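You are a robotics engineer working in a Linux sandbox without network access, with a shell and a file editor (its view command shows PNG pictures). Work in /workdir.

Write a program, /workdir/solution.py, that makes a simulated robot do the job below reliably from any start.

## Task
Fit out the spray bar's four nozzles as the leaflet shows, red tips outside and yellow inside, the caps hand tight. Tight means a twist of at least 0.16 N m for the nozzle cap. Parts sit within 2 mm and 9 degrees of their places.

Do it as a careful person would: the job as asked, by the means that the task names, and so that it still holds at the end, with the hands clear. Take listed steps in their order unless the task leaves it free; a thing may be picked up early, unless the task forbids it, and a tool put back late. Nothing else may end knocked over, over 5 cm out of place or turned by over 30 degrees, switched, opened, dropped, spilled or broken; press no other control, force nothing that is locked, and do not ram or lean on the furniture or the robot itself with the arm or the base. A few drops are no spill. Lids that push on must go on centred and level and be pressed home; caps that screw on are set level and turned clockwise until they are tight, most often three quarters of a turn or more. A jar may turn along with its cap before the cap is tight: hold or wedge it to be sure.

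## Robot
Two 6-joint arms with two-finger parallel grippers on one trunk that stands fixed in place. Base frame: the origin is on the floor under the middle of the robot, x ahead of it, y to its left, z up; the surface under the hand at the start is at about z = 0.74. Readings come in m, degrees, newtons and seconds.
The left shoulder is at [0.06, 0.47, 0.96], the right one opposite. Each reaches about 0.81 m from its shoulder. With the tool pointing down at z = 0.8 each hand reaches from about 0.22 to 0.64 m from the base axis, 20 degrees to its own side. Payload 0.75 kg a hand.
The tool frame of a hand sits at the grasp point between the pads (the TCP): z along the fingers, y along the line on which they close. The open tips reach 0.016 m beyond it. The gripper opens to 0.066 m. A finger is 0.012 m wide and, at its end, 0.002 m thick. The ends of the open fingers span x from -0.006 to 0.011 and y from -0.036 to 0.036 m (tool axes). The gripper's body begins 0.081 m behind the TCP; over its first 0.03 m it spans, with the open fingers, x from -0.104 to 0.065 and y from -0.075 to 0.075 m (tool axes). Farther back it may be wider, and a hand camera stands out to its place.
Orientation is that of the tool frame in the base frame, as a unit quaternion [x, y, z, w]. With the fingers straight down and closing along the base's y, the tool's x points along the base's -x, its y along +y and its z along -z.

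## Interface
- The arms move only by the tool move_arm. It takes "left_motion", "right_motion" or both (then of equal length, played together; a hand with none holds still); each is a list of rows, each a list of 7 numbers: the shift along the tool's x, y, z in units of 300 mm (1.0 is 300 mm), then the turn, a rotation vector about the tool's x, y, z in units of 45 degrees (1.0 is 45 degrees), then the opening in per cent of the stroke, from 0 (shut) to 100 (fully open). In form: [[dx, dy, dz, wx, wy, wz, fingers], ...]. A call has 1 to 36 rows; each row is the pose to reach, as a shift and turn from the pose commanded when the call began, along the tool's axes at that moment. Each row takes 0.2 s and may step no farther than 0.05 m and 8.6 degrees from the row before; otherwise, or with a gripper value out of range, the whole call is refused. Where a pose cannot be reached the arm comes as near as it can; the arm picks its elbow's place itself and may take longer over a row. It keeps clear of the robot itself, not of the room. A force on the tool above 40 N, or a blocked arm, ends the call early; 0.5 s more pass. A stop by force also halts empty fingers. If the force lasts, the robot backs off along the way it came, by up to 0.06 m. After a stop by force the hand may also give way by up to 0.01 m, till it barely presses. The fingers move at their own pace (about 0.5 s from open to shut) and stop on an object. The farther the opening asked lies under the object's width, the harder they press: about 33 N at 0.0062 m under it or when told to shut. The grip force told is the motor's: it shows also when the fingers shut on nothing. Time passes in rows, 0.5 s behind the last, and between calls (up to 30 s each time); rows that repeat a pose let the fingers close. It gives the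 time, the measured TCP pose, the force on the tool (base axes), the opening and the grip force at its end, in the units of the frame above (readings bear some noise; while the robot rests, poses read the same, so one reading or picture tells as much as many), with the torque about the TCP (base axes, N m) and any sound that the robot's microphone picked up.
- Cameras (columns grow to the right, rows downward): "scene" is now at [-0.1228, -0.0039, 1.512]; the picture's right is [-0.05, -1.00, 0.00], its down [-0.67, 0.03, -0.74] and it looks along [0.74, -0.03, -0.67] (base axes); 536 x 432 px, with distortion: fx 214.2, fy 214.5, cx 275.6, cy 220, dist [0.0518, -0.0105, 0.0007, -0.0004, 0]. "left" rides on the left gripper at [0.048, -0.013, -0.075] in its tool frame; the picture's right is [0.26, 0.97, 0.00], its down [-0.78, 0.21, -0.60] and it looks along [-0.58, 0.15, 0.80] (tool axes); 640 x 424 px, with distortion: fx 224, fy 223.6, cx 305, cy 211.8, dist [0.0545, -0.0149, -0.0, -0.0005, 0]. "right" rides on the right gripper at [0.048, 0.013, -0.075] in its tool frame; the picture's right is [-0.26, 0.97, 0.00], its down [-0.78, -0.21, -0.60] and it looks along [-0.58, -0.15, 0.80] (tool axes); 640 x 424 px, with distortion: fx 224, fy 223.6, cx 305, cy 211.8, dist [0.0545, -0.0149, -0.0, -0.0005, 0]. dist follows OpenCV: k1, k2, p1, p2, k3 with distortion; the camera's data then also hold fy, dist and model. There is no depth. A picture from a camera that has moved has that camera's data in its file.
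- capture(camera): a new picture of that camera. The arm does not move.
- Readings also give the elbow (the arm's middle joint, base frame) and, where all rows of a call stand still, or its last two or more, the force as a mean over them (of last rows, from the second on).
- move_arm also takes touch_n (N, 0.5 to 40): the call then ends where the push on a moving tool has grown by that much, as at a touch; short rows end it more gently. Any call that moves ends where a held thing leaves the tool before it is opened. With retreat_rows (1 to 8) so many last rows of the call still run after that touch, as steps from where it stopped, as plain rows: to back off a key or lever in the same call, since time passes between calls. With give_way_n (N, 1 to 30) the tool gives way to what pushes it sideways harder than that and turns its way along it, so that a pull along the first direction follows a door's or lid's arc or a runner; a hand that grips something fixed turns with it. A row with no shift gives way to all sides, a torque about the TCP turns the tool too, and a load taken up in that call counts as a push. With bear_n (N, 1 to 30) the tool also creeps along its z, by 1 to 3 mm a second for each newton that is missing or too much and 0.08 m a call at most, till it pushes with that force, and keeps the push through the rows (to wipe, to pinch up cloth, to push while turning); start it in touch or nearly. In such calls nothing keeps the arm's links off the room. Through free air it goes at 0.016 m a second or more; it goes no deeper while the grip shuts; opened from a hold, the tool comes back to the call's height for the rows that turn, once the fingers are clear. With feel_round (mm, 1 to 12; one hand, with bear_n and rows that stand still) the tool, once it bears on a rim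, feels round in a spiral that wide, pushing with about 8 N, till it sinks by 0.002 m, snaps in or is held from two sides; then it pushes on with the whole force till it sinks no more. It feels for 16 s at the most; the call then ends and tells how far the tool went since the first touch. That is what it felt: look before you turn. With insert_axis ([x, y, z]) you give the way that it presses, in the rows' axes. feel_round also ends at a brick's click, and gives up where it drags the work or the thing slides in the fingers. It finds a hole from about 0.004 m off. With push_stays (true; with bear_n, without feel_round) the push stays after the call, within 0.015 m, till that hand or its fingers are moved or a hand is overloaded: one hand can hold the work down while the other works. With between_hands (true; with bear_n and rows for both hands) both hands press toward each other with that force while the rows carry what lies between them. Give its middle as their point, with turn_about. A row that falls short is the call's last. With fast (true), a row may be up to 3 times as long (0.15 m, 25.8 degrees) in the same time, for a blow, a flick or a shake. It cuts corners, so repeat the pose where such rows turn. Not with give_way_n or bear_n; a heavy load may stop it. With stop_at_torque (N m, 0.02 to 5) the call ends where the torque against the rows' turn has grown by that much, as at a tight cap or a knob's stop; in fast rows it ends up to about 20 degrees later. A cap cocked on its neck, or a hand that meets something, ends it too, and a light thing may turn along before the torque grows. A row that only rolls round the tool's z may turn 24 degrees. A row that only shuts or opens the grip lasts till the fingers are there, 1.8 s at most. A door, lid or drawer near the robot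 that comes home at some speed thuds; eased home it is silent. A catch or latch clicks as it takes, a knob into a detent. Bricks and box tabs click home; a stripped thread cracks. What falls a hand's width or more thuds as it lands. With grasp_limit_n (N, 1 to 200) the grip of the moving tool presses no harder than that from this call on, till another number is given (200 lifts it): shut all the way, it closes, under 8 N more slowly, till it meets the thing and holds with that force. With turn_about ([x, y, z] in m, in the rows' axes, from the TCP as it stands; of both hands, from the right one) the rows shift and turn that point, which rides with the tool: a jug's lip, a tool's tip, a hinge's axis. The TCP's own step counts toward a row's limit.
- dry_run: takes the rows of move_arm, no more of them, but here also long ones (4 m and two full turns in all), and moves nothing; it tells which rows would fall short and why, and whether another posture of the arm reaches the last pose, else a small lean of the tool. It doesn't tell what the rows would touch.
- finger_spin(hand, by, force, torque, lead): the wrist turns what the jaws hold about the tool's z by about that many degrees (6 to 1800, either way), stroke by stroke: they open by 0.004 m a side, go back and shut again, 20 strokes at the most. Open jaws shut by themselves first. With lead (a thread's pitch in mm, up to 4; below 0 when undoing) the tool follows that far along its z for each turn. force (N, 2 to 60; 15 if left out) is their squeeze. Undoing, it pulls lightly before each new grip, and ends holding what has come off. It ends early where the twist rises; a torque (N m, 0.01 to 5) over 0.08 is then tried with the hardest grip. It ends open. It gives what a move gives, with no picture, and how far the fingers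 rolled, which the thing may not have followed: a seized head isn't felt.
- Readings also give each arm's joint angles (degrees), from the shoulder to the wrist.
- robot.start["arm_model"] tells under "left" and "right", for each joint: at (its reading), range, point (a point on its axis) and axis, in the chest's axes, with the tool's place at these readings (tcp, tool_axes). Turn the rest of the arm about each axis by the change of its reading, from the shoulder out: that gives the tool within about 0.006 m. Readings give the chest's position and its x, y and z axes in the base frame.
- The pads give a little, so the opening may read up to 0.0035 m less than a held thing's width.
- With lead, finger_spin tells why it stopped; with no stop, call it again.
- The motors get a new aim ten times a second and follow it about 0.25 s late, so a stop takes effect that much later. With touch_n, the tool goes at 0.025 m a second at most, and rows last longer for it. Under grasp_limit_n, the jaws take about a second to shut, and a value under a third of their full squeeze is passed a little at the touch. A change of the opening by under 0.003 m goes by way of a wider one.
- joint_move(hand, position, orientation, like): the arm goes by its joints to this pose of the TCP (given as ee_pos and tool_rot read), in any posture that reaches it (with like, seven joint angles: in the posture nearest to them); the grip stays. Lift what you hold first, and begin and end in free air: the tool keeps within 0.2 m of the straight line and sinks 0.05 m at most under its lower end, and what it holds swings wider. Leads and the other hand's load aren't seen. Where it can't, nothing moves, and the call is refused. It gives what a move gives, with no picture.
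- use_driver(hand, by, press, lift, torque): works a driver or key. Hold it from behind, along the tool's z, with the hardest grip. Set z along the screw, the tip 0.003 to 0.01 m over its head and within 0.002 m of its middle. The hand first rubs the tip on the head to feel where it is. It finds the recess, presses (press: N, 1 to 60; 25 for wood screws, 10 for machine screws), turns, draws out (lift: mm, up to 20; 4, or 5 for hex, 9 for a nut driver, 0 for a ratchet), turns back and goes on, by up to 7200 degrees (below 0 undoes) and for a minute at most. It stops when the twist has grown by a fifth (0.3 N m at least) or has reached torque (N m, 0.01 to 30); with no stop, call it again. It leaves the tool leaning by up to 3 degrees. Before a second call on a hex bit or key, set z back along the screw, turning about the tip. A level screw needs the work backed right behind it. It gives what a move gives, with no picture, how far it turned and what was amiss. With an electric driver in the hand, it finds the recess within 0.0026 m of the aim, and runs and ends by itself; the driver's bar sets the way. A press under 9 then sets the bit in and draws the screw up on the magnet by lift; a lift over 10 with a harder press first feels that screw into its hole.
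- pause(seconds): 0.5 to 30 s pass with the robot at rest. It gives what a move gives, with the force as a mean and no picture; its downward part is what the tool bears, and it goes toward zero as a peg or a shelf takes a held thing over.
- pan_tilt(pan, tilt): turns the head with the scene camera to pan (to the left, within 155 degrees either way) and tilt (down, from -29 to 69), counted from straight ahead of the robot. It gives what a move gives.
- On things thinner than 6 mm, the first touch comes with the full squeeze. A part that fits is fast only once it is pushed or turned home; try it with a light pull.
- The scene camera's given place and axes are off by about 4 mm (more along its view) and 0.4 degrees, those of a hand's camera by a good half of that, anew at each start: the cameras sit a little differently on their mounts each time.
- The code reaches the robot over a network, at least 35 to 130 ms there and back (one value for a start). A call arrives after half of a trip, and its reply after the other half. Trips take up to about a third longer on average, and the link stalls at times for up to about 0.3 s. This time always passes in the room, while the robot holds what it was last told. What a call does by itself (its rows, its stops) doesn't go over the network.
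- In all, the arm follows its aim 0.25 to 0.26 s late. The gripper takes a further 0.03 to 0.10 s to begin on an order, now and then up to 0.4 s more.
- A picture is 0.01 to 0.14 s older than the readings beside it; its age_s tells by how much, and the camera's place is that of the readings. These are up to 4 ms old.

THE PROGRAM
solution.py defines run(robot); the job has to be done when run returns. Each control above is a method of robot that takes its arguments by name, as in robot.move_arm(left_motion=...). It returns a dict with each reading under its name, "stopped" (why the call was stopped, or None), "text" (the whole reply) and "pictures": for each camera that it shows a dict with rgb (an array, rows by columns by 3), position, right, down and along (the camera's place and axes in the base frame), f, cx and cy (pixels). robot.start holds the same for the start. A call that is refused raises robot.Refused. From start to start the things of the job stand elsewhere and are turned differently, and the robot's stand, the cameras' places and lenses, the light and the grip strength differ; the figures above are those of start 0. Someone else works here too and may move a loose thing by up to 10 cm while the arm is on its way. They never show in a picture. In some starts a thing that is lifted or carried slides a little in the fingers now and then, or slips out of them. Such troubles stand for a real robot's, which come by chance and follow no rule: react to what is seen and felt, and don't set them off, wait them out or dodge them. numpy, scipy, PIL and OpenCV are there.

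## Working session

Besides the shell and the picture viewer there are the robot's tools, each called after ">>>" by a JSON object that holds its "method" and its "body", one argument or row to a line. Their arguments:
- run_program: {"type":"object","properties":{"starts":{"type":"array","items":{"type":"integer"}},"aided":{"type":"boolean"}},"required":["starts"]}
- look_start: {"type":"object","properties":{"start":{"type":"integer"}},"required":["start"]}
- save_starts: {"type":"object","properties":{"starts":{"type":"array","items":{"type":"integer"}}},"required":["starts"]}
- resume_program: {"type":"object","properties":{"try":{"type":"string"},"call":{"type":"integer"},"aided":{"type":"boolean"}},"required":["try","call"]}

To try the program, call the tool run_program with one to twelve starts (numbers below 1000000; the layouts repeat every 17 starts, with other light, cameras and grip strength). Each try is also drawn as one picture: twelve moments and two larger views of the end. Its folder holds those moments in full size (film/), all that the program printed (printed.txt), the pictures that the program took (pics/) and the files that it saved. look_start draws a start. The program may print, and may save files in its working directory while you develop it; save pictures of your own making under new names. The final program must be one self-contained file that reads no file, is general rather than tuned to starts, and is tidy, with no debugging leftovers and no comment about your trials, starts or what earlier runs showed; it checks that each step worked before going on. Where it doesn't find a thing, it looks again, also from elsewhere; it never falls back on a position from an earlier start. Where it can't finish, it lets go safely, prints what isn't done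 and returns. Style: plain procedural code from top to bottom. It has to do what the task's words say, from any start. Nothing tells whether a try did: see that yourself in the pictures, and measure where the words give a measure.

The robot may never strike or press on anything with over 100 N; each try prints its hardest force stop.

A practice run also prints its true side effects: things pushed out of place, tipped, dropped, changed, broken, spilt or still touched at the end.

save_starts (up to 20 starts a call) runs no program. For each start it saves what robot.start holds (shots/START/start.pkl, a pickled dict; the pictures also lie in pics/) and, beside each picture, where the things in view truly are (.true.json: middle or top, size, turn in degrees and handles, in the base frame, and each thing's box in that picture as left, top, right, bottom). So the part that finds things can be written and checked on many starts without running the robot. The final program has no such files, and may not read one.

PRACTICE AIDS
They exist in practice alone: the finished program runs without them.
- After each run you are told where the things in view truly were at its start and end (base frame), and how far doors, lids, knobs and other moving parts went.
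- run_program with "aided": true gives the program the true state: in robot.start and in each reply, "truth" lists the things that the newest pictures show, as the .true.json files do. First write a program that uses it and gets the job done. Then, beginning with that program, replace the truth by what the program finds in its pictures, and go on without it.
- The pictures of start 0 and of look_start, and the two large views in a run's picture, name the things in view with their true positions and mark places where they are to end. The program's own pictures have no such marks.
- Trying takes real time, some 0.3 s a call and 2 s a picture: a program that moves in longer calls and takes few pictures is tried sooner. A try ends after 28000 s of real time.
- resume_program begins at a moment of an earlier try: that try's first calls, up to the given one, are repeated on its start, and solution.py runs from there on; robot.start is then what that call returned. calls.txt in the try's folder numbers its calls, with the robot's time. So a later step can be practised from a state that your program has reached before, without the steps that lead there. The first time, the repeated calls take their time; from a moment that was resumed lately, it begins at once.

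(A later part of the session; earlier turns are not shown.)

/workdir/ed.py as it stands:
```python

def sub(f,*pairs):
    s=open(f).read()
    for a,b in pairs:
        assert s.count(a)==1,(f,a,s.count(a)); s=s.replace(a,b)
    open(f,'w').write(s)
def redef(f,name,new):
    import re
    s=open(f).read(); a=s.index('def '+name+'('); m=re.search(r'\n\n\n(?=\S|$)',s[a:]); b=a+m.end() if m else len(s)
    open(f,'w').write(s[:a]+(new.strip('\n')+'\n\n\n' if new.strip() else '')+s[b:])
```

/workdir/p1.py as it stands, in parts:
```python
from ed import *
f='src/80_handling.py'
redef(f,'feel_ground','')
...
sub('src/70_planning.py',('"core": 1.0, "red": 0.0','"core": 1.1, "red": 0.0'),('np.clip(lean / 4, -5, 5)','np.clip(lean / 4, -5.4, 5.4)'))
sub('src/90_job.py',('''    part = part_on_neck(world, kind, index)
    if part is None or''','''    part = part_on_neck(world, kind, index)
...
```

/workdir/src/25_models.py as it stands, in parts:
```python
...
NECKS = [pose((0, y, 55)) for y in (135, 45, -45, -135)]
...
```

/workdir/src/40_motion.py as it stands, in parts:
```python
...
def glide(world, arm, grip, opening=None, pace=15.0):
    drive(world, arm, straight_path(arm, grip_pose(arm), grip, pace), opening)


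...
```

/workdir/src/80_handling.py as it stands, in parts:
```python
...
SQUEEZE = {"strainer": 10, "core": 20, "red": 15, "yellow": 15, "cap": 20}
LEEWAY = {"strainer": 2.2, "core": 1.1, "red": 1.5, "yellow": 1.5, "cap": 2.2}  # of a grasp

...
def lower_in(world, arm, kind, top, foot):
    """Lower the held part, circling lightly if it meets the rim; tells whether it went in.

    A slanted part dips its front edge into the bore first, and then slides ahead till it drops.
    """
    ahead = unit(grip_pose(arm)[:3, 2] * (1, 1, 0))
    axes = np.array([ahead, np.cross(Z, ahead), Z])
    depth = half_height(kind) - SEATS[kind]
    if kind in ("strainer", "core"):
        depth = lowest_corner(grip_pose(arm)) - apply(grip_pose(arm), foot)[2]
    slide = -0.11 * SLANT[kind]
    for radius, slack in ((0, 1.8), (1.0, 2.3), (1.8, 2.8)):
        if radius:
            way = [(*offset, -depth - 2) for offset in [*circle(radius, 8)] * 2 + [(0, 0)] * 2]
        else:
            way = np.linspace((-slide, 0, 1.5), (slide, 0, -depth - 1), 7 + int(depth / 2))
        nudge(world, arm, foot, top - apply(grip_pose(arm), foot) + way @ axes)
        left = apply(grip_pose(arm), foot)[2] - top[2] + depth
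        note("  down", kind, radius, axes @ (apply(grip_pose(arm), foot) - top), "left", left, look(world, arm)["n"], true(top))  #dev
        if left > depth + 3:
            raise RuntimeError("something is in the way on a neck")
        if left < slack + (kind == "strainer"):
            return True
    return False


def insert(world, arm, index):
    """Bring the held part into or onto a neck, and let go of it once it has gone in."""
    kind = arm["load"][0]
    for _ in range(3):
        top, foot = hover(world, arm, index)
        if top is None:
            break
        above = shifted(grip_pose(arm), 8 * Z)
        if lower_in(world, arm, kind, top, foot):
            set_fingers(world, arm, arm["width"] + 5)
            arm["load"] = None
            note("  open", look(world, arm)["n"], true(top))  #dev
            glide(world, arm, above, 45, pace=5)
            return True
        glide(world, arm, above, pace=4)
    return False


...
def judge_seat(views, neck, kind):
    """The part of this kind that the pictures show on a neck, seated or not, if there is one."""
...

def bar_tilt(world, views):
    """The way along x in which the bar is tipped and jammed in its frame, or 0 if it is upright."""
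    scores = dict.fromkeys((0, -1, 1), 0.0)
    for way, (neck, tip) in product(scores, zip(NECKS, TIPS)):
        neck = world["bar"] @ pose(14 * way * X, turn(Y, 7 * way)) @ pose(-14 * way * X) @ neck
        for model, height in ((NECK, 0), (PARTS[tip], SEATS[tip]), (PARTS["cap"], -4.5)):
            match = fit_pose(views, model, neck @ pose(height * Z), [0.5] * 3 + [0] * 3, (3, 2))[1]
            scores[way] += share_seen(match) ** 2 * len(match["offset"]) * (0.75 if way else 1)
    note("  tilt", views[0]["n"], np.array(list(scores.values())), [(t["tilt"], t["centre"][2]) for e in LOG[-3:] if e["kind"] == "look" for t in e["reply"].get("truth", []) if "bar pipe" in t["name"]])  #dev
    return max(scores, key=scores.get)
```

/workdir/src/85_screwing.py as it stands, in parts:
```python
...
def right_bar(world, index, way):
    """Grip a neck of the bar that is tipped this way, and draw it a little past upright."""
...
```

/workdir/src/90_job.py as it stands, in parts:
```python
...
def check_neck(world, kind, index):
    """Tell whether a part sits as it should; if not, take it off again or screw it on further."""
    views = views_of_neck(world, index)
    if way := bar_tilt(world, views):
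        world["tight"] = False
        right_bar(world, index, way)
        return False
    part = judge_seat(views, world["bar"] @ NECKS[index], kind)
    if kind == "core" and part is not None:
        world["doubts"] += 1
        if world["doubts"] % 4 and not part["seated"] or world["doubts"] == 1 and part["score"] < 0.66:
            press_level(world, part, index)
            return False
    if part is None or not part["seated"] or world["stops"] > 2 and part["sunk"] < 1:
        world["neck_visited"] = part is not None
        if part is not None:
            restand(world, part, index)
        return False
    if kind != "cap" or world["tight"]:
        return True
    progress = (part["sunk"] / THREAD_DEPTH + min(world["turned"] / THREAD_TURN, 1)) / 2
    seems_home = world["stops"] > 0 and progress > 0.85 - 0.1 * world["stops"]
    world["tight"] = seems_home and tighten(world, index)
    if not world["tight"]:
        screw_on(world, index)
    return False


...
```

View /workdir/v/a.png

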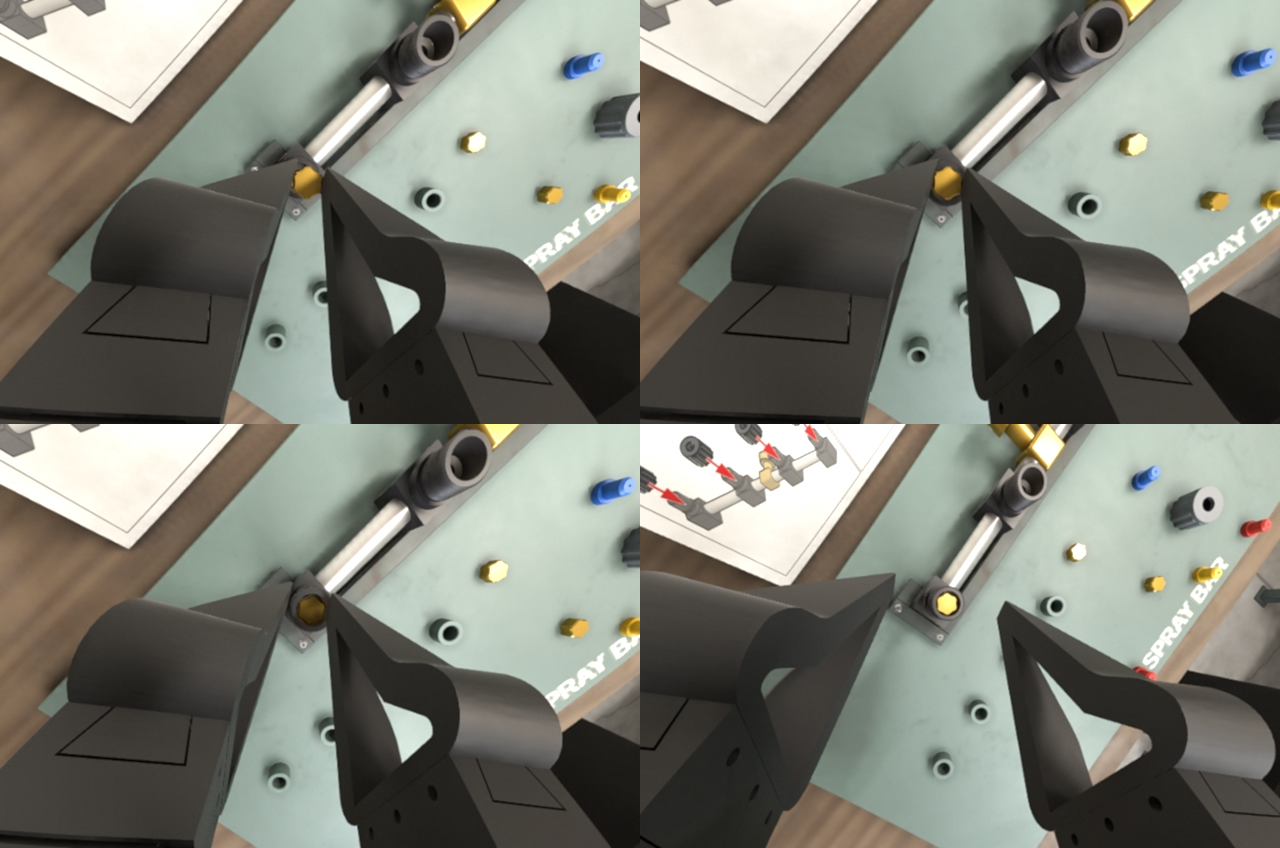

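```bash
cd /workdir && cat > t56.py <<'E'
import re,glob,numpy as np
R=[]
for f in sorted(glob.glob('runs/040_*/notes.txt')):
    L=open(f).read().split('\n')
    for i,l in enumerate(L):
        m=re.match(r'  tilt (\d+) \[(.*?)\] (.*)',l)
        if m:
            s=np.array(m[2].split(),float); T=eval(m[3]); R.append((s[1:].max()/.75/s[0],f[5:17],int(m[1]),T[:1],L[i+1][:60]))
for r in sorted(R)[::-1][:45]: print('%.2f'%r[0],*r[1:])
print(len(R))
E
python3 t56.py; cat src/30_edges.py
```

```text
17.58 040_start257 280 [(7, 0.785)]   neck 282 [-0.27  0.4   0.67  0.09  0.03 -0.22] bar [74.51 
8.38 040_start228 191 [(7, 0.781)]   neck 193 [-0.06 -0.82  0.1  -0.01 -0.04 -0.03] bar [74.11 
4.38 040_start247 192 [(7, 0.785)]   neck 194 [-0.52  0.13  0.19  0.   -0.05 -0.04] bar [74.24 
2.40 040_start237 113 [(7, 0.785)]   neck 115 [-0.36 -0.5   0.52  0.01 -0.06  0.01] bar [74.4  
2.35 040_start237 165 [(7, 0.785)]   neck 167 [-0.32 -0.45  0.51 -0.04 -0.06  0.01] bar [74.56 
2.23 040_start237 200 [(7, 0.785)]   neck 202 [ 0.37 -2.01  0.2   0.15 -0.04 -0.06] bar [73.02 
2.22 040_start234 44 [(7, 0.781)]   neck 46 [-0.    0.66 -0.24  0.13 -0.01  0.04] bar [74.01  
2.13 040_start234 66 [(7, 0.785)]   neck 68 [ 0.31 -0.76 -0.1  -0.    0.05 -0.2 ] bar [73.1 -0
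2.07 040_start228 116 [(7, 0.781)]   neck 118 [-0.68 -0.4   0.15 -0.11  0.    0.04] bar [74.15 
1.97 040_start228 69 [(7, 0.785)]   neck 71 [-0.86 -0.58  0.18 -0.    0.02 -0.04] bar [74.36  
1.88 040_start234 127 [(7, 0.781)]   neck 129 [-0.85 -0.26 -0.04 -0.03 -0.01 -0.01] bar [75.77 
1.76 040_start247 75 [(7, 0.781)]   neck 77 [-0.4  -0.01 -0.25 -0.   -0.06 -0.07] bar [74.45 -
1.70 040_start72/ 88 [(7, 0.781)]   neck 90 [-0.21 -0.14 -0.13 -0.03 -0.07 -0.07] bar [74.41 -
1.52 040_start257 75 [(7, 0.781)]   neck 77 [-0.48 -0.57 -0.23 -0.02 -0.03 -0.02] bar [74.4  -
1.40 040_start76/ 59 [(7, 0.781)]   neck 61 [ 0.08 -0.   -0.63  0.02 -0.08 -0.08] bar [76.59  
1.16 040_start234 141 [(7, 0.781)]   on neck 141 core 0.28 [0.44 0.37 1.85] other 0.47 [0.27 0.
1.01 040_start237 81 [(7, 0.781)]   on neck 81 strainer 0.25 [ 0.15  0.26 -0.56] other 0.32 [ 
0.96 040_start76/ 73 [(0, 0.781)]   on neck 73 strainer 0.75 [ 0.22  0.06 -0.88] other 0.37 [ 
0.90 040_start257 66 [(0, 0.781)]   on neck 66 strainer 0.68 [-0.08 -0.04 -0.89] other 0.37 [ 
0.86 040_start237 91 [(0, 0.781)]   on neck 91 strainer 0.36 [0.67 0.94 0.91] other 0.86 [ 2.0
0.84 040_start234 71 []   on neck 71 strainer 0.66 [0.42 0.68 0.36] other 0.37 [ 3.0
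0.82 040_start228 53 [(0, 0.781)]   on neck 53 strainer 0.75 [ 0.12  0.17 -0.43] other 0.39 [-
0.82 040_start234 132 [(0, 0.781)]   on neck 132 core 0.73 [-0.46 -0.39  0.23] other 0.65 [-1.3
0.78 040_start237 96 [(0, 0.781)]   on neck 96 strainer 0.79 [ 0.13  0.28 -0.47] other 0.36 [-
0.75 040_start247 66 []   on neck 66 strainer 0.78 [ 0.14 -0.02 -1.21] other 0.4 [-1
0.73 040_start237 143 [(0, 0.781)]   on neck 143 core 0.74 [-0.09  0.1   0.63] other 0.68 [-0.6
0.72 040_start76/ 64 [(0, 0.781)]   on neck 64 strainer 0.76 [-0.87 -0.01 -1.43] other 0.41 [-
0.72 040_start237 104 [(0, 0.781)]   on neck 104 strainer 0.72 [ 0.29  0.38 -0.33] other 0.35 [
0.70 040_start257 139 [(0, 0.781)]   on neck 139 core 0.78 [ 0.1  -0.54 -0.13] other 0.63 [ 0.0
0.67 040_start228 142 [(0, 0.781)]   on neck 142 core 0.63 [-0.23 -0.42  0.02] other 0.65 [-0.3
0.64 040_start257 57 [(0, 0.781)]   on neck 57 strainer 0.68 [ 0.16 -0.05 -0.46] other 0.38 [-
0.60 040_start72/ 37 [(0, 0.781)]   on neck 37 strainer 0.73 [ 0.22 -0.13 -0.6 ] other 0.37 [-
0.59 040_start257 89 [(0, 0.781)]   on neck 89 core 0.69 [ 0.29 -0.06  1.4 ] other 0.75 [0.55 
0.59 040_start257 131 [(0, 0.781)]   on neck 131 core 0.79 [ 0.05 -0.1  -0.41] other 0.62 [ 0.3
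0.59 040_start72/ 79 [(0, 0.781)]   on neck 79 strainer 0.7 [ 0.16  0.16 -0.27] other 0.39 [-0
0.58 040_start257 48 [(0, 0.781)]   on neck 48 strainer 0.68 [-0.18 -0.37 -0.5 ] other 0.42 [ 
0.58 040_start237 43 [(0, 0.781)]   on neck 43 strainer 0.71 [ 0.15 -0.22 -0.32] other 0.4 [-2
0.57 040_start237 152 [(0, 0.781)]   on neck 152 core 0.69 [-0.05 -0.11  1.  ] other 0.65 [0.12
0.55 040_start228 134 [(0, 0.781)]   on neck 134 core 0.68 [-0.03 -0.31  0.58] other 0.66 [-0.2
0.53 040_start247 141 [(0, 0.781)]   on neck 141 core 0.71 [ 0.1 -0.  -0. ] other 0.63 [ 0.13 -
0.53 040_start250 152 [(0, 0.781)]   on neck 152 core 0.68 [ 0.3  -0.02  0.51] other 0.67 [ 0.3
0.52 040_start76/ 81 [(0, 0.781)]   on neck 81 core 0.78 [ 0.13 -0.13 -0.48] other 0.61 [-0.34
0.51 040_start250 143 [(0, 0.781)]   on neck 143 core 0.68 [ 0.   -0.28  1.18] other 0.68 [ 0.1
0.51 040_start72/ 101 [(0, 0.781)]   on neck 101 core 0.73 [ 0.04  0.3  -0.28] other 0.69 [0.24
0.50 040_start228 146 [(0, 0.781)]   on neck 146 core 0.63 [-0.05 -0.17  0.99] other 0.67 [-0.2
260
# ---------------------------------------------------------------- pictures

def project(lens, points):
    """Pixels of points given in the camera's own frame."""
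    fx, fy, cx, cy, k1, k2, p1, p2, k3 = lens
    depth = np.maximum(points[..., 2], 1.0)
    x, y = points[..., 0] / depth, points[..., 1] / depth
    r2 = np.minimum(x * x + y * y, 4.0)
    radial = 1 + r2 * (k1 + r2 * (k2 + r2 * k3))
    inside = r2 < 4.0
    u = x * radial + inside * (2 * p1 * x * y + p2 * (r2 + 2 * x * x))
    v = y * radial + inside * (2 * p2 * x * y + p1 * (r2 + 2 * y * y))
    return np.stack([fx * u + cx, fy * v + cy], axis=-1)


def pixels_of(view, points):
    return project(view["lens"], apply(inverse(view["camera"]), points))


def rays_of(view, pixels):
    fx, fy, cx, cy = view["lens"][:4]
    matrix = np.array([[fx, 0, cx], [0, fy, cy], [0, 0, 1]])
    flat = cv2.undistortPoints(np.reshape(pixels, (-1, 1, 2)).astype(float), matrix,
                               view["lens"][4:])[:, 0]
    return unit(np.c_[flat, np.ones(len(flat))]) @ view["camera"][:3, :3].T


def sample(image, pixels):
    """The image's values at an (n, m, 2) array of pixels."""
    return cv2.remap(image, pixels.astype(np.float32), None, cv2.INTER_LINEAR)


def is_free(view, pixels):
    """Which pixels lie in the picture and clear of the fingers."""
    rows, columns = view["free"].shape
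    u = np.clip(np.rint(pixels[..., 0]), 0, columns - 1).astype(int)
    v = np.clip(np.rint(pixels[..., 1]), 0, rows - 1).astype(int)
    return view["free"][v, u] > 0


def strongest(change, colour, steps, favour):
    """Place, strength and index of the best edge along each row of colour changes."""
    strength = (colour @ change.transpose(0, 2, 1)).max(axis=1)
    before, middle, after = strength[:, :-2], strength[:, 1:-1], strength[:, 2:]
    peaks = np.where((middle >= before) & (middle > after), np.maximum(middle, 0), 0)
    best = np.arange(len(peaks)), (peaks * favour).argmax(axis=1)
    bend = np.minimum(before[best] - 2 * middle[best] + after[best], -1e-6)
    offset = steps[best[1]] + np.clip(0.25 * (before[best] - after[best]) / bend, -0.25, 0.25)
    return offset, np.where((peaks * favour)[best] > 0, peaks[best], 0), best[1]


def match_edges(view, model, place, reach, screens=()):
    """Search the picture across the model's outline, up to reach pixels either way.

    Gives the edge points, how many pixels each moves outward per mm of shift, the offsets at
    which edges were found, and how clear these are (0 to 1). Screens are (solid, pose) pairs
    that may stand in front.
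    """
    eye = view["camera"][:3, 3]
    chosen, across = outline(model, apply(inverse(place), eye))
    points = apply(place, model["rows"][chosen, 0])
    keep = is_free(view, pixels_of(view, points))
    for solid, frame in screens:
        keep &= entry_along(solid, apply(inverse(frame), eye), (points - eye) @ frame[:3, :3]) > 0.98
    chosen, points, across = chosen[keep], points[keep], across[keep] @ place[:3, :3].T
    if not len(chosen):
        return {"points": points, "slope": points, "offset": np.zeros(0), "clear": np.zeros(0),
                "chosen": chosen}
    spread = pixels_of(view, points[:, None] + 0.05 * np.vstack([np.zeros(3), np.eye(3)]))
    pixels, per_mm = spread[:, 0], (spread[:, 1:] - spread[:, :1]) / 0.05
    along = unit(np.einsum("nk,nkp->np", model["rows"][chosen, 1] @ place[:3, :3].T, per_mm))
    normal = along[:, ::-1] * (1, -1)
    normal *= np.sign(np.einsum("nk,nkp,np->n", across, per_mm, normal))[:, None]
    steps = np.arange(-reach - 1.5, reach + 1.51, 0.5)
    line = pixels[:, None] + steps[:, None] * normal[:, None]
    profile = 25 + sum(sample(view["smooth"], line + side * along[:, None]) / 3.0
                       for side in (-1, 0, 1))
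    change, level = profile[:, 4:] - profile[:, :-4], profile[:, 2:-2]
    colour, steps = model["colour"][chosen], steps[3:-3]
    rough, _, best = strongest(change / level, colour, steps, np.exp(-0.7 * (steps / reach) ** 2))
    level = level[np.arange(len(best)), best + 1][:, None]
    offset, strength, _ = strongest(change / level, colour, steps,
                                    np.abs(steps - rough[:, None]) < 1.3)
    clear = np.clip((strength - 0.03) / 0.12, 0, 1)
    clear *= is_free(view, pixels + offset[:, None] * normal)
    return {"points": points, "slope": np.einsum("nkp,np->nk", per_mm, normal), "offset": offset,
            "clear": clear, "chosen": chosen}


def twist_rows(match, centre):
    """Pixels that each edge moves for a shift and a small turn about the centre."""
    return np.c_[match["slope"], np.cross(match["points"] - centre, match["slope"])]


def robust_step(rows, offsets, clear, state, spread, tolerance):
    """The step that best explains the offsets, with state kept to about its spread."""
    prior = np.diag(1.0 / np.asarray(spread, float) ** 2)
    step = np.zeros(rows.shape[1])
    for scale in tolerance * np.array([3, 2, 1.4, 1, 1, 1]):
        weight = clear / (1 + ((offsets - rows @ step) / scale) ** 2) ** 2
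        step = np.linalg.solve((rows.T * weight) @ rows + prior,
                               rows.T @ (weight * offsets) - prior @ state)
    return step


def agreement(match, tolerance=1.0):
    return match["clear"] * np.exp(-0.5 * (match["offset"] / tolerance) ** 2)


def joined(matches):
    return {key: np.concatenate([match[key] for match in matches]) for key in matches[0]}


def fit_pose(views, model, place, spread, reaches, screens=()):
    """Move the model, by about spread (shift, then turn), till its outline fits the pictures.

    Of several pictures each has a little play, as its camera's place is not known exactly.
    """
    plays = np.repeat([view.get("play", 0.5 * (len(views) > 1)) for view in views], 3)
    spread = np.maximum(np.r_[spread, plays], 1e-6)
    state = np.zeros(len(spread))
    for reach in reaches:
        matches = [match_edges({**view, "camera": shifted(view["camera"], -play)}, model, place,
                               reach, screens) for view, play in zip(views, state[6:].reshape(-1, 3))]
        match = joined(matches)
        rows = np.c_[twist_rows(match, place[:3, 3]), block_diag(*[m["slope"] for m in matches])]
        step = robust_step(rows, match["offset"], match["clear"], state, spread, reach / 3)
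        match["offset"] = match["offset"] - rows @ step
        state += step
        place = pose(place[:3, 3] + step[:3], rotation(step[3:6]) @ place[:3, :3])
    return place, match


def share_seen(match):
    tolerance = np.hypot(0.55, 0.4 * np.linalg.norm(match["slope"], axis=1))
    return agreement(match, tolerance).sum() / (len(match["offset"]) + 3)


def best_fit(views, model, guesses, spread, reaches, screens=()):
    """The best of the fits from these poses, and the share of its outline that was seen."""
    for stage, kept in ((reaches[:2], 5), (reaches[1:], 1)):
        fits = [fit_pose(views, model, guess, spread, stage, screens) for guess in guesses]
        fits = sorted(fits, key=lambda fit: -share_seen(fit[1]))[:kept]
        guesses = [place for place, _ in fits]
    return guesses[0], share_seen(fits[0][1])
```

```bash
cd /workdir && cp -r src old/src_040 && python3 - <<'E'
from ed import *
sub('src/80_handling.py',
('''LEEWAY = {''','''INNER_PARTS = ("strainer", "core")  # they drop into the bore, with the fingers on its rim
LEEWAY = {'''),
('''    if kind in ("strainer", "core"):
        depth''','''    if kind in INNER_PARTS:
        depth'''),
('''glide(world, arm, above, 45, pace=5)''','''glide(world, arm, above, None if kind in INNER_PARTS else 45, pace=5)'''),
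('''def bar_tilt(world, views):''','''def bar_tilt(world, views, suspicion):'''),
('''(0.75 if way else 1)''','''(suspicion if way else 1)'''))
sub('src/90_job.py',
('''    if way := bar_tilt(world, views):
        world["tight"] = False
        right_bar(world, index, way)
        return False
    part = judge_seat(views, world["bar"] @ NECKS[index], kind)
''','''    part = judge_seat(views, world["bar"] @ NECKS[index], kind)
    way = bar_tilt(world, views, 1.0 if part is None else 0.75)
    if way:
        world["tight"] = False
        right_bar(world, index, way)
        return False
'''))
E
cat src/10_base.py src/20_shapes.py; cat build.sh
```

```text
"""Fit out the spray bar: strainers, swirl cores, tips, then caps screwed hand tight.

Lengths are in mm, joint angles in radians, and poses are 4 x 4 matrices in the base frame.
"""
from itertools import product

import cv2
import numpy as np
from scipy.linalg import block_diag
from scipy.spatial import ConvexHull
from scipy.spatial.transform import Rotation

HANDS = ("left", "right")
SIDE = {"left": 1.0, "right": -1.0}
JOINTS = [0, 1, 3, 4, 5, 6]  # the third of the seven readings is no joint
X, Y, Z = np.eye(3)
STROKE = 66.0
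FINGERTIP = np.array([3.4, 0.0, 16.0])  # middle of the fingers' ends, in the tool frame
UPPER_ARM, FOREARM, WRIST_TO_TOOL, ELBOW_SET = 305.8, 300.0, 200.0, 0.1958
TABLE_TOP = 740.0
DECK_FRONT, DECK_TOP = 189.0, 866.0  # the plate that carries the arms, with a margin


# ---------------------------------------------------------------- geometry

def unit(v):
    return v / np.maximum(np.linalg.norm(v, axis=-1, keepdims=True), 1e-12)


def length(v):
    return float(np.linalg.norm(v))


def angle_between(a, b):
    return float(np.degrees(np.arccos(np.clip(unit(a) @ unit(b), -1, 1))))


def azimuth(v):
    return float(np.degrees(np.arctan2(v[1], v[0])))


def wrapped(degrees):
    return (degrees + 180) % 360 - 180


def rotation(vector):
    return cv2.Rodrigues(np.asarray(vector, float))[0]


def rotation_vector(matrix):
    return Rotation.from_matrix(matrix).as_rotvec()


def turn(axis, degrees):
    return rotation(np.radians(degrees) * axis)


def pose(position=(0, 0, 0), axes=None):
    result = np.eye(4)
    result[:3, 3] = position
    if axes is not None:
        result[:3, :3] = axes
    return result


def inverse(frame):
    return pose(-frame[:3, 3] @ frame[:3, :3], frame[:3, :3].T)


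def apply(frame, points):
    return np.asarray(points) @ frame[:3, :3].T + frame[:3, 3]


def shifted(frame, shift):
    return pose(frame[:3, 3] + shift, frame[:3, :3])


def squared_up(matrix):
    u, _, vt = np.linalg.svd(matrix)
    return u @ vt


# ---------------------------------------------------------------- kinematics

def forward(arm, q):
    """The tool's pose at these joint angles, and its Jacobian."""
    frame, points, axes = np.eye(4), [], []
    for axis, point, change in zip(arm["axes"], arm["points"], q - arm["at"]):
        points.append(apply(frame, point))
        axes.append(frame[:3, :3] @ axis)
        step = rotation(axis * change)
        frame = frame @ pose(point - step @ point, step)
    frame = frame @ arm["tool"]
    axes = np.array(axes)
    return frame, np.vstack([np.cross(axes, frame[:3, 3] - np.array(points)).T, axes.T])


def refine_joints(arm, tool, q):
    """The joint angles close to q that give this tool pose."""
    scale = np.array([1, 1, 1, 200, 200, 200])
    for _ in range(12):
        frame, jacobian = forward(arm, q)
        error = scale * np.r_[tool[:3, 3] - frame[:3, 3],
                              rotation_vector(tool[:3, :3] @ frame[:3, :3].T)]
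        if length(error) < 0.01:
            break
        jacobian = jacobian * scale[:, None]
        q = q + np.linalg.solve(jacobian.T @ jacobian + 40 * np.eye(6), jacobian.T @ error)
    return q


def camera_pose(picture):
    axes = np.c_[picture["right"], picture["down"], picture["along"]]
    return pose(1000 * np.array(picture["position"]), squared_up(axes))


def tool_pose(reply, hand):
    return pose(1000 * np.array(reply[hand + "_ee_pos"]),
                Rotation.from_quat(reply[hand + "_tool_rot"]).as_matrix())


def make_arm(start, hand):
    """An arm's geometry, the corrections to it that pictures will tell, and its state."""
    model = start["arm_model"][hand]
    chest = pose(1000 * np.array(start["chest position"]), np.array(start["chest axes"]).T)
    tool = chest @ pose(1000 * np.array(model["tcp"]), squared_up(np.array(model["tool_axes"]).T))
    at = np.radians(model["at"])[JOINTS]
    arm = {
        "hand": hand, "at": at, "tool": tool,
        "limits": np.radians(model["range"])[JOINTS],
        "points": apply(chest, 1000 * np.array(model["point"])[JOINTS]),
        "axes": unit(np.array(model["axis"])[JOINTS] @ chest[:3, :3].T),
        "camera": inverse(tool @ pose(FINGERTIP)) @ camera_pose(start["pictures"][hand]),
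        "base": np.eye(4), "offsets": np.zeros(6), "end": pose(FINGERTIP),
        "q": at.copy(), "aim": tool_pose(start, hand), "way": np.zeros(6), "sag": 0.0,
        "width": 1000 * start[hand + "_grip_width"], "opening": STROKE, "load": None,
        "aim_known": False, "tried": [],
    }
    arm["signs"] = np.sign(forward(arm, np.zeros(6))[1][3:].sum(axis=0))
    return arm


def grip_pose(arm, q=None):
    """Where the middle between the fingers' ends truly is, with the tool's axes."""
    q = arm["q"] if q is None else q
    return arm["base"] @ forward(arm, q + arm["offsets"])[0] @ arm["end"]


def true_camera(arm, q):
    return grip_pose(arm, q) @ arm["camera"]


def hand_axes(heading, lean):
    """Fingers down and closing level, the camera toward the heading, the tips leaning that way."""
    return turn(Z, heading) @ turn(Y, -lean) @ np.diag([1.0, -1.0, -1.0])


def bearing(arm, point):
    return azimuth(point - arm["points"][1])


def solve_joints(arm, grip):
    """The joint readings that put the fingers' ends at this pose, or None if out of reach."""
    tool = inverse(arm["base"]) @ grip @ inverse(arm["end"])
    wrist = apply(tool, -WRIST_TO_TOOL * Z) - arm["points"][1]
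    cosine = (wrist @ wrist - UPPER_ARM ** 2 - FOREARM ** 2) / (2 * UPPER_ARM * FOREARM)
    if abs(cosine) > 0.99:
        return None
    bend, waist = np.arccos(cosine), np.arctan2(wrist[1], wrist[0])
    shoulder = (np.arctan2(length(wrist[:2]), wrist[2]) - ELBOW_SET
                - np.arctan2(FOREARM * np.sin(bend), UPPER_ARM + FOREARM * cosine))
    rest = (rotation(waist * Z) @ rotation((shoulder + bend + ELBOW_SET) * Y)).T @ tool[:3, :3]
    q = np.array([waist, shoulder, bend + ELBOW_SET, np.arctan2(rest[1, 2], rest[0, 2]),
                  np.arccos(np.clip(rest[2, 2], -1, 1)), np.arctan2(rest[2, 1], -rest[2, 0])])
    return refine_joints(arm, tool, q * arm["signs"]) - arm["offsets"]


def ease(arm, q):
    """Degrees by which a posture keeps from joint limits, a straight elbow and a straight wrist."""
    if q is None:
        return -1.0
    corners = apply(forward(arm, q)[0], np.vstack(HAND_BODY) + FINGERTIP)
    if ((corners[:, 0] < DECK_FRONT) & (corners[:, 2] < DECK_TOP)).any():
        return -1.0
    return float(np.degrees(min((q - arm["limits"][:, 0]).min(), (arm["limits"][:, 1] - q).min(),
                                0.5 * (q[2] - 0.5), q[4] - 0.2, 2.6 - q[2])))


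# ---------------------------------------------------------------- shapes
# A shape is a set of convex solids with sample points along their edges. An edge's tone gives the
# ways in which the (logarithmic) colour may change across it, from the inside to the outside.

TONES = {
    "dark": [(0.33, 0.33, 0.33)] * 2, "bright": [(-0.33, -0.33, -0.33)] * 2,
    "green": [(1.0, -1.0, 0.0)] * 2, "red": [(-0.6, 0.6, 0.0), (-0.4, 0.0, 0.0)],
    "yellow": [(-0.5, -0.35, 0.55), (-0.1, -0.7, 0.1)], "blue": [(0.6, 0.0, -0.6)] * 2,
    "brass": [(-0.3, -0.4, 0.7), (-0.17, -0.25, 0.0)], "grey": [(-0.3, 2.2, -0.9), (-1.0, 1.6, -1.5)],
}


def circle(radius, count=24):
    angles = 2 * np.pi * np.arange(count) / count
    return radius * np.c_[np.cos(angles), np.sin(angles)]


def prism(corners, low, high, tone, place=np.eye(4), spacing=2.0):
    """A convex polygon (corners anticlockwise) drawn out along z."""
    corners = np.c_[corners, np.zeros(len(corners))]
    following = np.roll(corners, -1, axis=0)
    normals = unit(np.cross(following - corners, Z))
    rows = []
    for a, b, normal, before in zip(corners, following, normals, np.roll(normals, 1, axis=0)):
        for start, end, other in ((a + low * Z, b + low * Z, -Z), (a + high * Z, b + high * Z, Z),
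                                  (a + low * Z, a + high * Z, before)):
            count = max(1, round(length(end - start) / spacing))
            rows += [(start + (end - start) * (k + 0.5) / count, unit(end - start),
                      unit(normal + other), normal, other) for k in range(count)]
    rows = np.array(rows) @ place[:3, :3].T
    rows[:, 0] += place[:3, 3]
    faces = np.vstack([normals, -Z, Z]) @ place[:3, :3].T
    levels = np.r_[(normals * corners).sum(axis=1), -low, high] + faces @ place[:3, 3]
    return {"rows": rows, "tone": tone, "faces": faces, "levels": levels}


def cylinder(radius, low, high, tone, place=np.eye(4)):
    return prism(circle(1.006 * radius), low, high, tone, place)


def box(x0, x1, y0, y1, low, high, tone, spacing=3.0):
    return prism([(x0, y0), (x1, y0), (x1, y1), (x0, y1)], low, high, tone, spacing=spacing)


def ring(radius, height, tone, place=np.eye(4), count=24):
    """A circle that shows on a face, such as the mouth of a hole."""
    out = np.c_[circle(1.0, count), np.zeros(count)]
    up = np.tile(Z, (count, 1))
    rows = np.stack([radius * out + height * Z, np.cross(up, out), out, up, -up], axis=1)
    rows = rows @ place[:3, :3].T
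    rows[:, 0] += place[:3, 3]
    return {"rows": rows, "tone": tone}


def line(start, end, outward, tone):
    count = round(length(np.subtract(end, start)))
    rows = [(point, unit(np.subtract(end, start)), outward, Z, -Z)
            for point in np.linspace(start, end, count + 1)[1:-1]]
    return {"rows": np.array(rows, float), "tone": tone}


def shape(*pieces):
    drawn = [piece for piece in pieces if piece["tone"]]
    counts = [len(piece["rows"]) for piece in drawn]
    return {
        "rows": np.concatenate([piece["rows"] for piece in drawn]),
        "tone": np.repeat([piece["tone"] for piece in drawn], counts),
        "colour": np.repeat([TONES[piece["tone"]] for piece in drawn], counts, axis=0),
        "painted": np.repeat(["faces" not in piece for piece in drawn], counts),
        "solids": [piece for piece in pieces if "faces" in piece],
    }


def entry_along(solid, eye, rays):
    """How far along each ray it enters the solid (infinite where it misses)."""
    room = solid["levels"] - solid["faces"] @ eye
    speed = rays @ solid["faces"].T
    reach = room / np.where(np.abs(speed) < 1e-9, 1e-9, speed)
    enters = np.where(speed < -1e-9, reach, 0).max(axis=1)
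    leaves = np.where(speed < -1e-9, np.inf, reach).min(axis=1)
    return np.where(enters < leaves, enters, np.inf)


def outline(model, eye):
    """The edge samples that stand out from this viewpoint, and their outward directions."""
    points, tangents, outward, first, second = model["rows"].transpose(1, 0, 2)
    rays = points - eye
    chosen = np.flatnonzero((first * rays).sum(axis=1) * (second * rays).sum(axis=1) < 0)
    rays, painted = rays[chosen], model["painted"][chosen]
    across = unit(np.cross(tangents[chosen], rays))
    across *= np.sign((across * outward[chosen]).sum(axis=1))[:, None]
    near = 1 - 0.5 / np.linalg.norm(rays, axis=1)
    seen = ~painted | (np.abs((first[chosen] * unit(rays)).sum(axis=1)) > 0.3)
    for solid in model["solids"]:
        alike = ~painted & (model["tone"][chosen] == solid["tone"])
        entry = entry_along(solid, eye, rays + 0.7 * alike[:, None] * across)
        seen &= np.where(alike, np.isinf(entry), entry > near)
    return chosen[seen], across[seen]


#!/bin/bash
# build.sh [experiment.py | final]
cd /workdir
if [ "$1" = final ]; then cat src/*.py | grep -v '#dev$' > solution.py; else cat src/*.py $1 > solution.py; fi
python3 -m py_compile solution.py && rm -rf __pycache__
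```

```bash
cd /workdir && cat src/60_finding.py src/70_planning.py
```

```text
# ---------------------------------------------------------------- finding the parts

CELL = 1.5
LEAST_SCORE, SURE_SCORE = 0.3, 0.55  # a score is the share of a part's outline that shows

# What marks a part in a map from above: the map's height over the ground, a mix of its colours,
# the size of the spot, the radius at which the spot has ended, and its least strength.
CUES = [
    (("red",), 6, (1, -1.3, 0.3), 2.5, 13, 0.15),
    (("blue",), 6, (-0.5, -0.5, 1), 2.5, 13, 0.15),
    (("yellow", "core"), 6, (0.3, 0.7, -1), 2.5, 13, 0.1),
    (("cap",), 6, (0.3, -1.3, 1), 6, 23, 0.015),
    (("strainer",), 24, (-0.33, -0.33, -0.33), 1, 5.5, 0.15),
    (("strainer",), 6, (0.53, -0.53, 1), 2.5, 16, 0.12),
    (("strainer",), 6, (1, -1, 0), 2.5, 16, 0.035),
]


def on_board(world, points):
    return apply(inverse(world["board"]), points)


def beyond_board(world, points):
    return (np.abs(on_board(world, points)[..., :2]) - BOARD_HALF).max(axis=-1)


def ground(world, points, margin=0.0):
    """The height of the board or the table under these points."""
    return TABLE_TOP + BOARD_THICK * (beyond_board(world, points) < margin)


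def board_screen(world):
    return [(BOARD["solids"][0], world["board"])]


def depth_below(kind, axes):
    """How far a part that is turned like this reaches down from its middle."""
    return -(PARTS[kind]["rows"][:, 0] @ axes[2]).min()


def gap_under(world, kind, place):
    """How far a part in this pose keeps from the table and the board."""
    points = apply(place, PARTS[kind]["rows"][:, 0])
    heights = points[:, 2] - TABLE_TOP
    return np.minimum(heights, np.maximum(heights - BOARD_THICK, beyond_board(world, points))).min()


def half_height(kind):
    return depth_below(kind, np.eye(3))


def tilt_of(place):
    return angle_between(place[:3, 2], Z)


def colour_map(views, grid):
    """The mean logarithmic colour that the pictures show at these points, and how many do."""
    total, weights, counts = 0.0, 1e-6, 0
    for view in views:
        pixels, rays = pixels_of(view, grid), grid - view["camera"][:3, 3]
        distance = np.linalg.norm(rays, axis=-1)
        seen = is_free(view, pixels) & (rays[..., 2] < -0.6 * distance)
        weight = (seen * (200 / distance) ** 3)[..., None]
        total = total + weight * np.log(15.0 + sample(view["smooth"], pixels))
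        weights, counts = weights + weight, counts + seen
    return (total / weights).astype(np.float32), counts


def spots(values, size, radius, least):
    """The cells that stand out from nearly all of a ring around them, strongest first."""
    cells = np.stack(np.indices(values.shape)[::-1], axis=-1)
    fine = cv2.GaussianBlur(values, (0, 0), min(size, 2) / CELL)
    around = np.sort([sample(fine, cells + offset) for offset in circle(radius / CELL, 12)], axis=0)
    strength = cv2.GaussianBlur(values, (0, 0), size / CELL) - around[-3]
    strength = cv2.GaussianBlur(strength, (0, 0), 0.5 * size / CELL)
    peaks = np.argwhere((strength == cv2.dilate(strength, np.ones((13, 13)))) & (strength > least))
    return sorted(map(tuple, peaks), key=lambda peak: -strength[peak])


def resting_poses(kind, point, tilts):
    """Ways in which a part may stand, lean or lie on this point."""
    turns = [turn(Z, side) @ turn(Y, tilt) @ turn(Z, 30 * (side >= 180))
             for tilt in tilts for side in (range(0, 360, 30) if tilt % 180 else (0, 20, 40))]
    return [pose(point + depth_below(kind, axes) * Z, axes) for axes in turns]


def nearest_views(views, point, count):
    seeing = [view for view in views if is_free(view, pixels_of(view, point))]
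    return sorted(seeing, key=lambda view: length(view["camera"][:3, 3] - point))[:count]


def make_part(kind, place, score):
    if kind == "core" and place[2, 2] < 0:  # a core is the same either way up
        place = place @ pose(axes=turn(X, 180))
    return {"kind": kind, "place": place, "score": score, "inspected": False, "floor": 0.0}


def identify(world, views, kinds, point):
    """The part of one of these kinds that best explains what the pictures show on this point.

    Unless it may lean on the board's edge, a part most likely stands level. A core's outline
    fits a yellow tip better than the other way round, so the tip is given a lead.
    """
    fits, may_lean = [], -3 < beyond_board(world, point) < 20
    for kind in kinds:
        for tilts, play, favour in (((0, 180), 0.0, 0.01 if may_lean else 0.12), ((40, 90, 140), 0.2, 0)):
            ends = (-8, 0, 8) if play and kind == "strainer" else (0,)
            guesses = [guess @ pose(end * Z) for guess in resting_poses(kind, point, tilts)
                       for end in ends if not end or abs(guess[2, 2]) < 0.1]
            spread = [3, 3, 2 if play else 0.15, play, play, 0.2]
            place, score = best_fit(views, PARTS[kind], guesses, spread, (6, 4, 3, 2),
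                                    board_screen(world))
            score -= 0.04 * max(0.0, abs(gap_under(world, kind, place)) - 1.5)
            part = make_part(kind, place, score)
            lead = favour + 0.1 * (kind == "yellow") - 0.04 * (tilt_of(part["place"]) > 160)
            fits.append((score + lead, part))
    return max(fits, key=lambda fit: fit[0])[1]


def best_score_at(parts, point):
    return max((part["score"] for part in parts
                if length((part["place"][:3, 3] - point)[:2]) < RADII[part["kind"]] + 4), default=0)


def find_parts(world, views):
    """The loose parts that the pictures show."""
    cells = np.stack(np.mgrid[-205:170:CELL, -600:560:CELL], axis=-1)
    grid = apply(world["board"], np.dstack([cells, np.zeros(cells.shape[:2])]))
    grid[..., 2] = ground(world, grid, 1.0)
    maps = {height: colour_map(views, grid + height * Z) for height in (6, 24)}
    covered = cv2.erode(np.uint8(maps[6][1] >= 2), np.ones((11, 11))) > 0
    for x, y, halves in ((0, 0, (10, 150)), (22, 0, (36, 15)), *[(*n[:2, 3], (18, 18)) for n in NECKS]):
        covered &= (np.abs(cells - BAR_ON_BOARD[:2, 3] - (x, y)) > halves).any(axis=-1)
    for holder in HOLDERS:
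        covered &= np.linalg.norm(cells - holder[:2, 3], axis=-1) > 11
    parts = []
    for kinds, height, mix, size, edge, least in CUES:
        for cell in spots(maps[height][0] @ np.float32(mix), size, edge, least):
            if covered[cell] and best_score_at(parts, grid[cell]) < SURE_SCORE:
                parts.append(identify(world, nearest_views(views, grid[cell] + 6 * Z, 6), kinds,
                                      grid[cell]))
    return [part for part in parts
            if part["score"] >= max(LEAST_SCORE + 0.07, best_score_at(parts, part["place"][:3, 3]))]


def take_stock(world):
    """Look the table over with both hands: calibrate the arms, find the board and the parts."""
    make_way(world, None)
    world["board"], views = find_board(world), []
    for arm in world["arms"].values():
        own = survey(world, arm)
        calibrate_fingers(arm, own)
        views += own
    calibrate_arms(world, views)
    for view in views:
        place_camera(world, view)
    world["parts"] = find_parts(world, views)
    note("parts", *["%s %.2f t%d" % (p["kind"][:3], p["score"], tilt_of(p["place"])) for p in world["parts"]])  #dev


def views_around(world, arm, point, heading):
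    """Close, slanting pictures of a point from the sides that the arm can reach."""
    views = []
    for side in heading + np.arange(0, 360, 90):
        for lean in (-15, 0, 15, 30):
            axes = hand_axes(side, lean)
            line_of_sight = axes @ unit(np.array([-0.3, 0.0, 1.0]))
            eye = point + line_of_sight * (point[2] - CLEAR_HEIGHT - 80) / -line_of_sight[2]
            grip = pose(eye - axes @ arm["camera"][:3, 3], axes)
            grip[2, 3] = max(grip[2, 3], CLEAR_HEIGHT)
            if ease(arm, solve_joints(arm, grip)) > 4 and headroom(world, arm, grip, STROKE) > 0:
                travel(world, arm, grip, STROKE)
                views.append(sight(world, arm))
                break
    return views


def inspect(world, arm, part):
    """Find from close by how a part stands or lies."""
    centre = part["place"][:3, 3]
    make_way(world, arm)
    views = views_around(world, arm, centre, azimuth(part["place"][:3, 2]) + 20)
    if len(views) > 1:
        part.update(identify(world, views, [part["kind"]], np.r_[centre[:2], ground(world, centre)]))
    part["inspected"] = True
    note("  inspect", part["kind"], [v["n"] for v in views], part["score"], part["place"][:3, 3], "tilt", tilt_of(part["place"]), azimuth(part["place"][:3, 2]), true(centre))  #dev


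# ---------------------------------------------------------------- planning grasps

# Over a part's middle: where the fingers end if it stands, and where they pinch it if it lies.
GRIP_END = {"strainer": 8.0, "core": 0.8, "red": 0.0, "yellow": 0.0, "cap": -1.0}
PINCH = {"strainer": 10.0, "core": 1.5, "red": 1.5, "yellow": 1.5, "cap": 3.0}
SLANT = {"strainer": 0, "core": -8, "red": -8, "yellow": -8, "cap": 0}  # as it enters a neck
TOPPLE = {"strainer": 15, "core": 37, "red": 31, "yellow": 31, "cap": 40}  # it rights itself from here
LEAN_RANGE = (-45, 40)


def hand_pieces(width):
    return [on_finger(FINGER, width, side) for side in (-1, 1)] + HAND_BODY


def headroom(world, arm, grip, width):
    """How far the hand keeps from the ground, the bar's frame, things beside the board and the robot."""
    corners = apply(grip, np.vstack(hand_pieces(width)))
    away = np.linalg.norm(corners - grip[:3, 3], axis=1)
    ahead, beside, _ = on_board(world, corners).T
    floor = ground(world, corners, -2.0)
    floor[(np.abs(beside) > BOARD_HALF[1] + 90) & (away > 70) & (ahead > -BOARD_HALF[0])] += 30
    floor[(np.abs(ahead - BAR_ON_BOARD[0, 3]) < 26) & (np.abs(beside) < 161)] += 9.5
    floor[corners[:, 0] < DECK_FRONT] = DECK_TOP
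    floor[ahead > BOARD_TO_LEAFLET] = 1200
    from_shoulder = np.linalg.norm((corners - arm["points"][1])[:, :2], axis=1).min()
    return min((corners[:, 2] - floor - 0.04 * np.maximum(away - 25, 0)).min(), from_shoulder - 150)


def obstacles(world, point, but=None):
    """Points on the edges of all that stands near this point."""
    things = [(BOARD, world["board"])]
    things += [(PARTS[part["kind"]], part["place"]) for part in world["parts"] if part is not but]
    points = np.vstack([apply(place, solid["rows"][:, 0])
                        for model, place in things for solid in model["solids"]])
    return points[np.linalg.norm(points - point, axis=1) < 220]


def clearance(grip, width, points):
    """How far the hand keeps from these points, less a margin that grows toward the wrist."""
    points = apply(inverse(grip), points)
    margin = 0.04 * np.maximum(np.linalg.norm(points, axis=1) - 25, 0)
    planes = [ConvexHull(piece).equations for piece in hand_pieces(width)]
    return min(((points @ plane[:, :3].T + plane[:, 3]).max(axis=1) - margin).min(initial=50.0)
               for plane in planes)


def reach_ease(arm, grip):
    """The ease of a pose and of the way straight down to it."""
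    return min(ease(arm, solve_joints(arm, end)) for end in (grip, raised(grip)))


def merit(world, arm, grip, width, points):
    """How good a pose is to take or leave a part in; minus infinity if it can't be taken."""
    if headroom(world, arm, grip, width) < 0.5 or (easy := reach_ease(arm, grip)) < 3:
        return -np.inf
    room = clearance(grip, width, points)
    return 0.3 * min(easy, 15) + 1.5 * min(room, 5) + 8 * min(room - 2, 0)


def is_level(part):
    return not 20 < tilt_of(part["place"]) < 160


def lowest_corner(grip):
    return apply(grip, FINGER_END)[:, 2].min()


def grasp_on(part, grasp):
    """The pose in which the fingers' ends pinch the end of the part that is toward the hand.

    A grasp is the hand's heading and lean, and by how much it keeps ahead of the part's middle.
    """
    (heading, lean, ahead), place, kind = grasp, part["place"], part["kind"]
    axes, middle = hand_axes(heading, lean), place[:3, 3] + ahead * turn(Z, heading) @ X
    if is_level(part):
        grip = pose(middle + GRIP_END[kind] * Z, axes) @ pose(np.clip(lean / 4, -5.4, 5.4) * X)
    else:
        toward_hand = -np.sign(place[:3, 2] @ axes[:, 2]) * place[:3, 2]
        grip = pose(middle + PINCH[kind] * toward_hand, axes) @ pose(3.5 * Z)
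    floor = max(part["floor"], place[2, 3] - depth_below(kind, place[:3, :3]))
    return shifted(grip, max(0.0, floor + 1.3 - lowest_corner(grip)) * Z)


def lean_to_stand(part, heading, lean):
    """The hand's lean at which the part, once taken like this, is upright."""
    axis = part["place"][:3, 2] @ turn(Z, heading)
    return wrapped(lean - np.degrees(np.arctan2(-axis[0], axis[2])))


def open_width(kind):
    return 2 * RADII[kind] + 13


def plan_grasp(world, arm, part, leans, shifts=(0,)):
    """The best grasp with one of these leans and shifts, and its merit."""
    place, kind, choices = part["place"], part["kind"], [(-np.inf, ())]
    points = obstacles(world, place[:3, 3], part)
    headings = range(0, 360, 15) if is_level(part) else azimuth(place[:3, 2]) + np.r_[0:360:7.5]
    for heading, lean, ahead in product(headings, leans, shifts):
        skew = abs(90 - angle_between(turn(Z, heading) @ Y, place[:3, 2]))
        if skew > (7 if kind == "strainer" and not is_level(part) else 24):
            continue
        upright = lean_to_stand(part, heading, lean)
        beyond = abs(upright - np.clip(upright, *LEAN_RANGE))
        grip = grasp_on(part, (heading, lean, ahead))
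        misses = sum(length((grip - other) / (1, 1, 1, 20)) < 1 for other in arm["tried"])
        cost = (0.15 * skew + 0.06 * abs(lean - 32) + (0.7 + 0.9 * is_level(part)) * abs(ahead)
                + 4 * misses + 0.15 * beyond + 3 * (beyond > TOPPLE[kind] - 7))
        choices.append((merit(world, arm, grip, open_width(kind), points) - cost,
                        (heading, lean, ahead)))
    return max(choices)


def neck_top(world, index):
    return (world["bar"] @ NECKS[index])[:3, 3]


def neck_heading(world, arm, index, lean):
    """The ease and heading of the best posture over a neck, with the camera on top."""
    top = neck_top(world, index)
    headings = bearing(arm, top) + np.array([-35, -25, -15, 15, 25, 35])
    return max((reach_ease(arm, pose(top + 3 * Z, hand_axes(heading, lean)) @ pose(2 * X)), heading)
               for heading in headings)


def fitting_leans(world, arm, kind, index):
    """The leans with which this arm may take an upright part so as to fit it on this neck."""
    return [lean for lean in (24, 32, 37, 41)
            if neck_heading(world, arm, index, lean + SLANT[kind])[0] > 3]


def free_spots(world, wanted):
    """Points on the front of the board, those with most room and near the wanted one first."""
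    cells = np.mgrid[-120:11:13, -285:286:15, 0:1].reshape(3, -1).T
    points = apply(world["board"], cells)
    points = points[np.argsort(np.linalg.norm(points - wanted, axis=1))[:150]]
    others = obstacles(world, points[0])[:, :2]
    value = [min(np.linalg.norm(others - point[:2], axis=1).min(), 45) - 0.08 * length(point - wanted)
             for point in points]
    return points[np.argsort(value)[::-1]]


def plan_release(world, arm, kind, held, wanted, taker=None, leans=()):
    """Where to set a held part down: upright if the hand can lean so far, else on its side.

    A part that ends upright is put where the taker, if there is one, can take it with these leans.
    """
    upright = np.degrees(np.arctan2(held[0, 2], -held[2, 2]))
    lean = np.clip(upright, *LEAN_RANGE)
    stands = abs(upright - lean) < TOPPLE[kind]
    if not stands:
        lean = np.clip(upright - 90 * np.sign(upright), *LEAN_RANGE)
    for spot in free_spots(world, wanted)[:40]:
        points, choices = obstacles(world, spot), []
        for swing in range(0, 360, 20) if stands else (-100, -80, 80, 100):
            axes = hand_axes(bearing(arm, spot) + swing, lean)
            place = pose(spot + depth_below(kind, axes @ held[:3, :3]) * Z, axes @ held[:3, :3])
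            grip = place @ inverse(held)
            grip = shifted(grip, max(0.0, spot[2] + 1 - lowest_corner(grip)) * Z)
            choices.append((merit(world, arm, grip, open_width(kind), points), grip, place))
        value, grip, place = max(choices, key=lambda choice: choice[0])
        part = make_part(kind, pose(spot + half_height(kind) * Z) if stands else place, 1.0)
        if value > 6 and not (stands and taker and plan_grasp(world, taker, part, leans)[0] < 6):
            return grip, part
    raise RuntimeError(f"there is no room to set a {kind} down")
```

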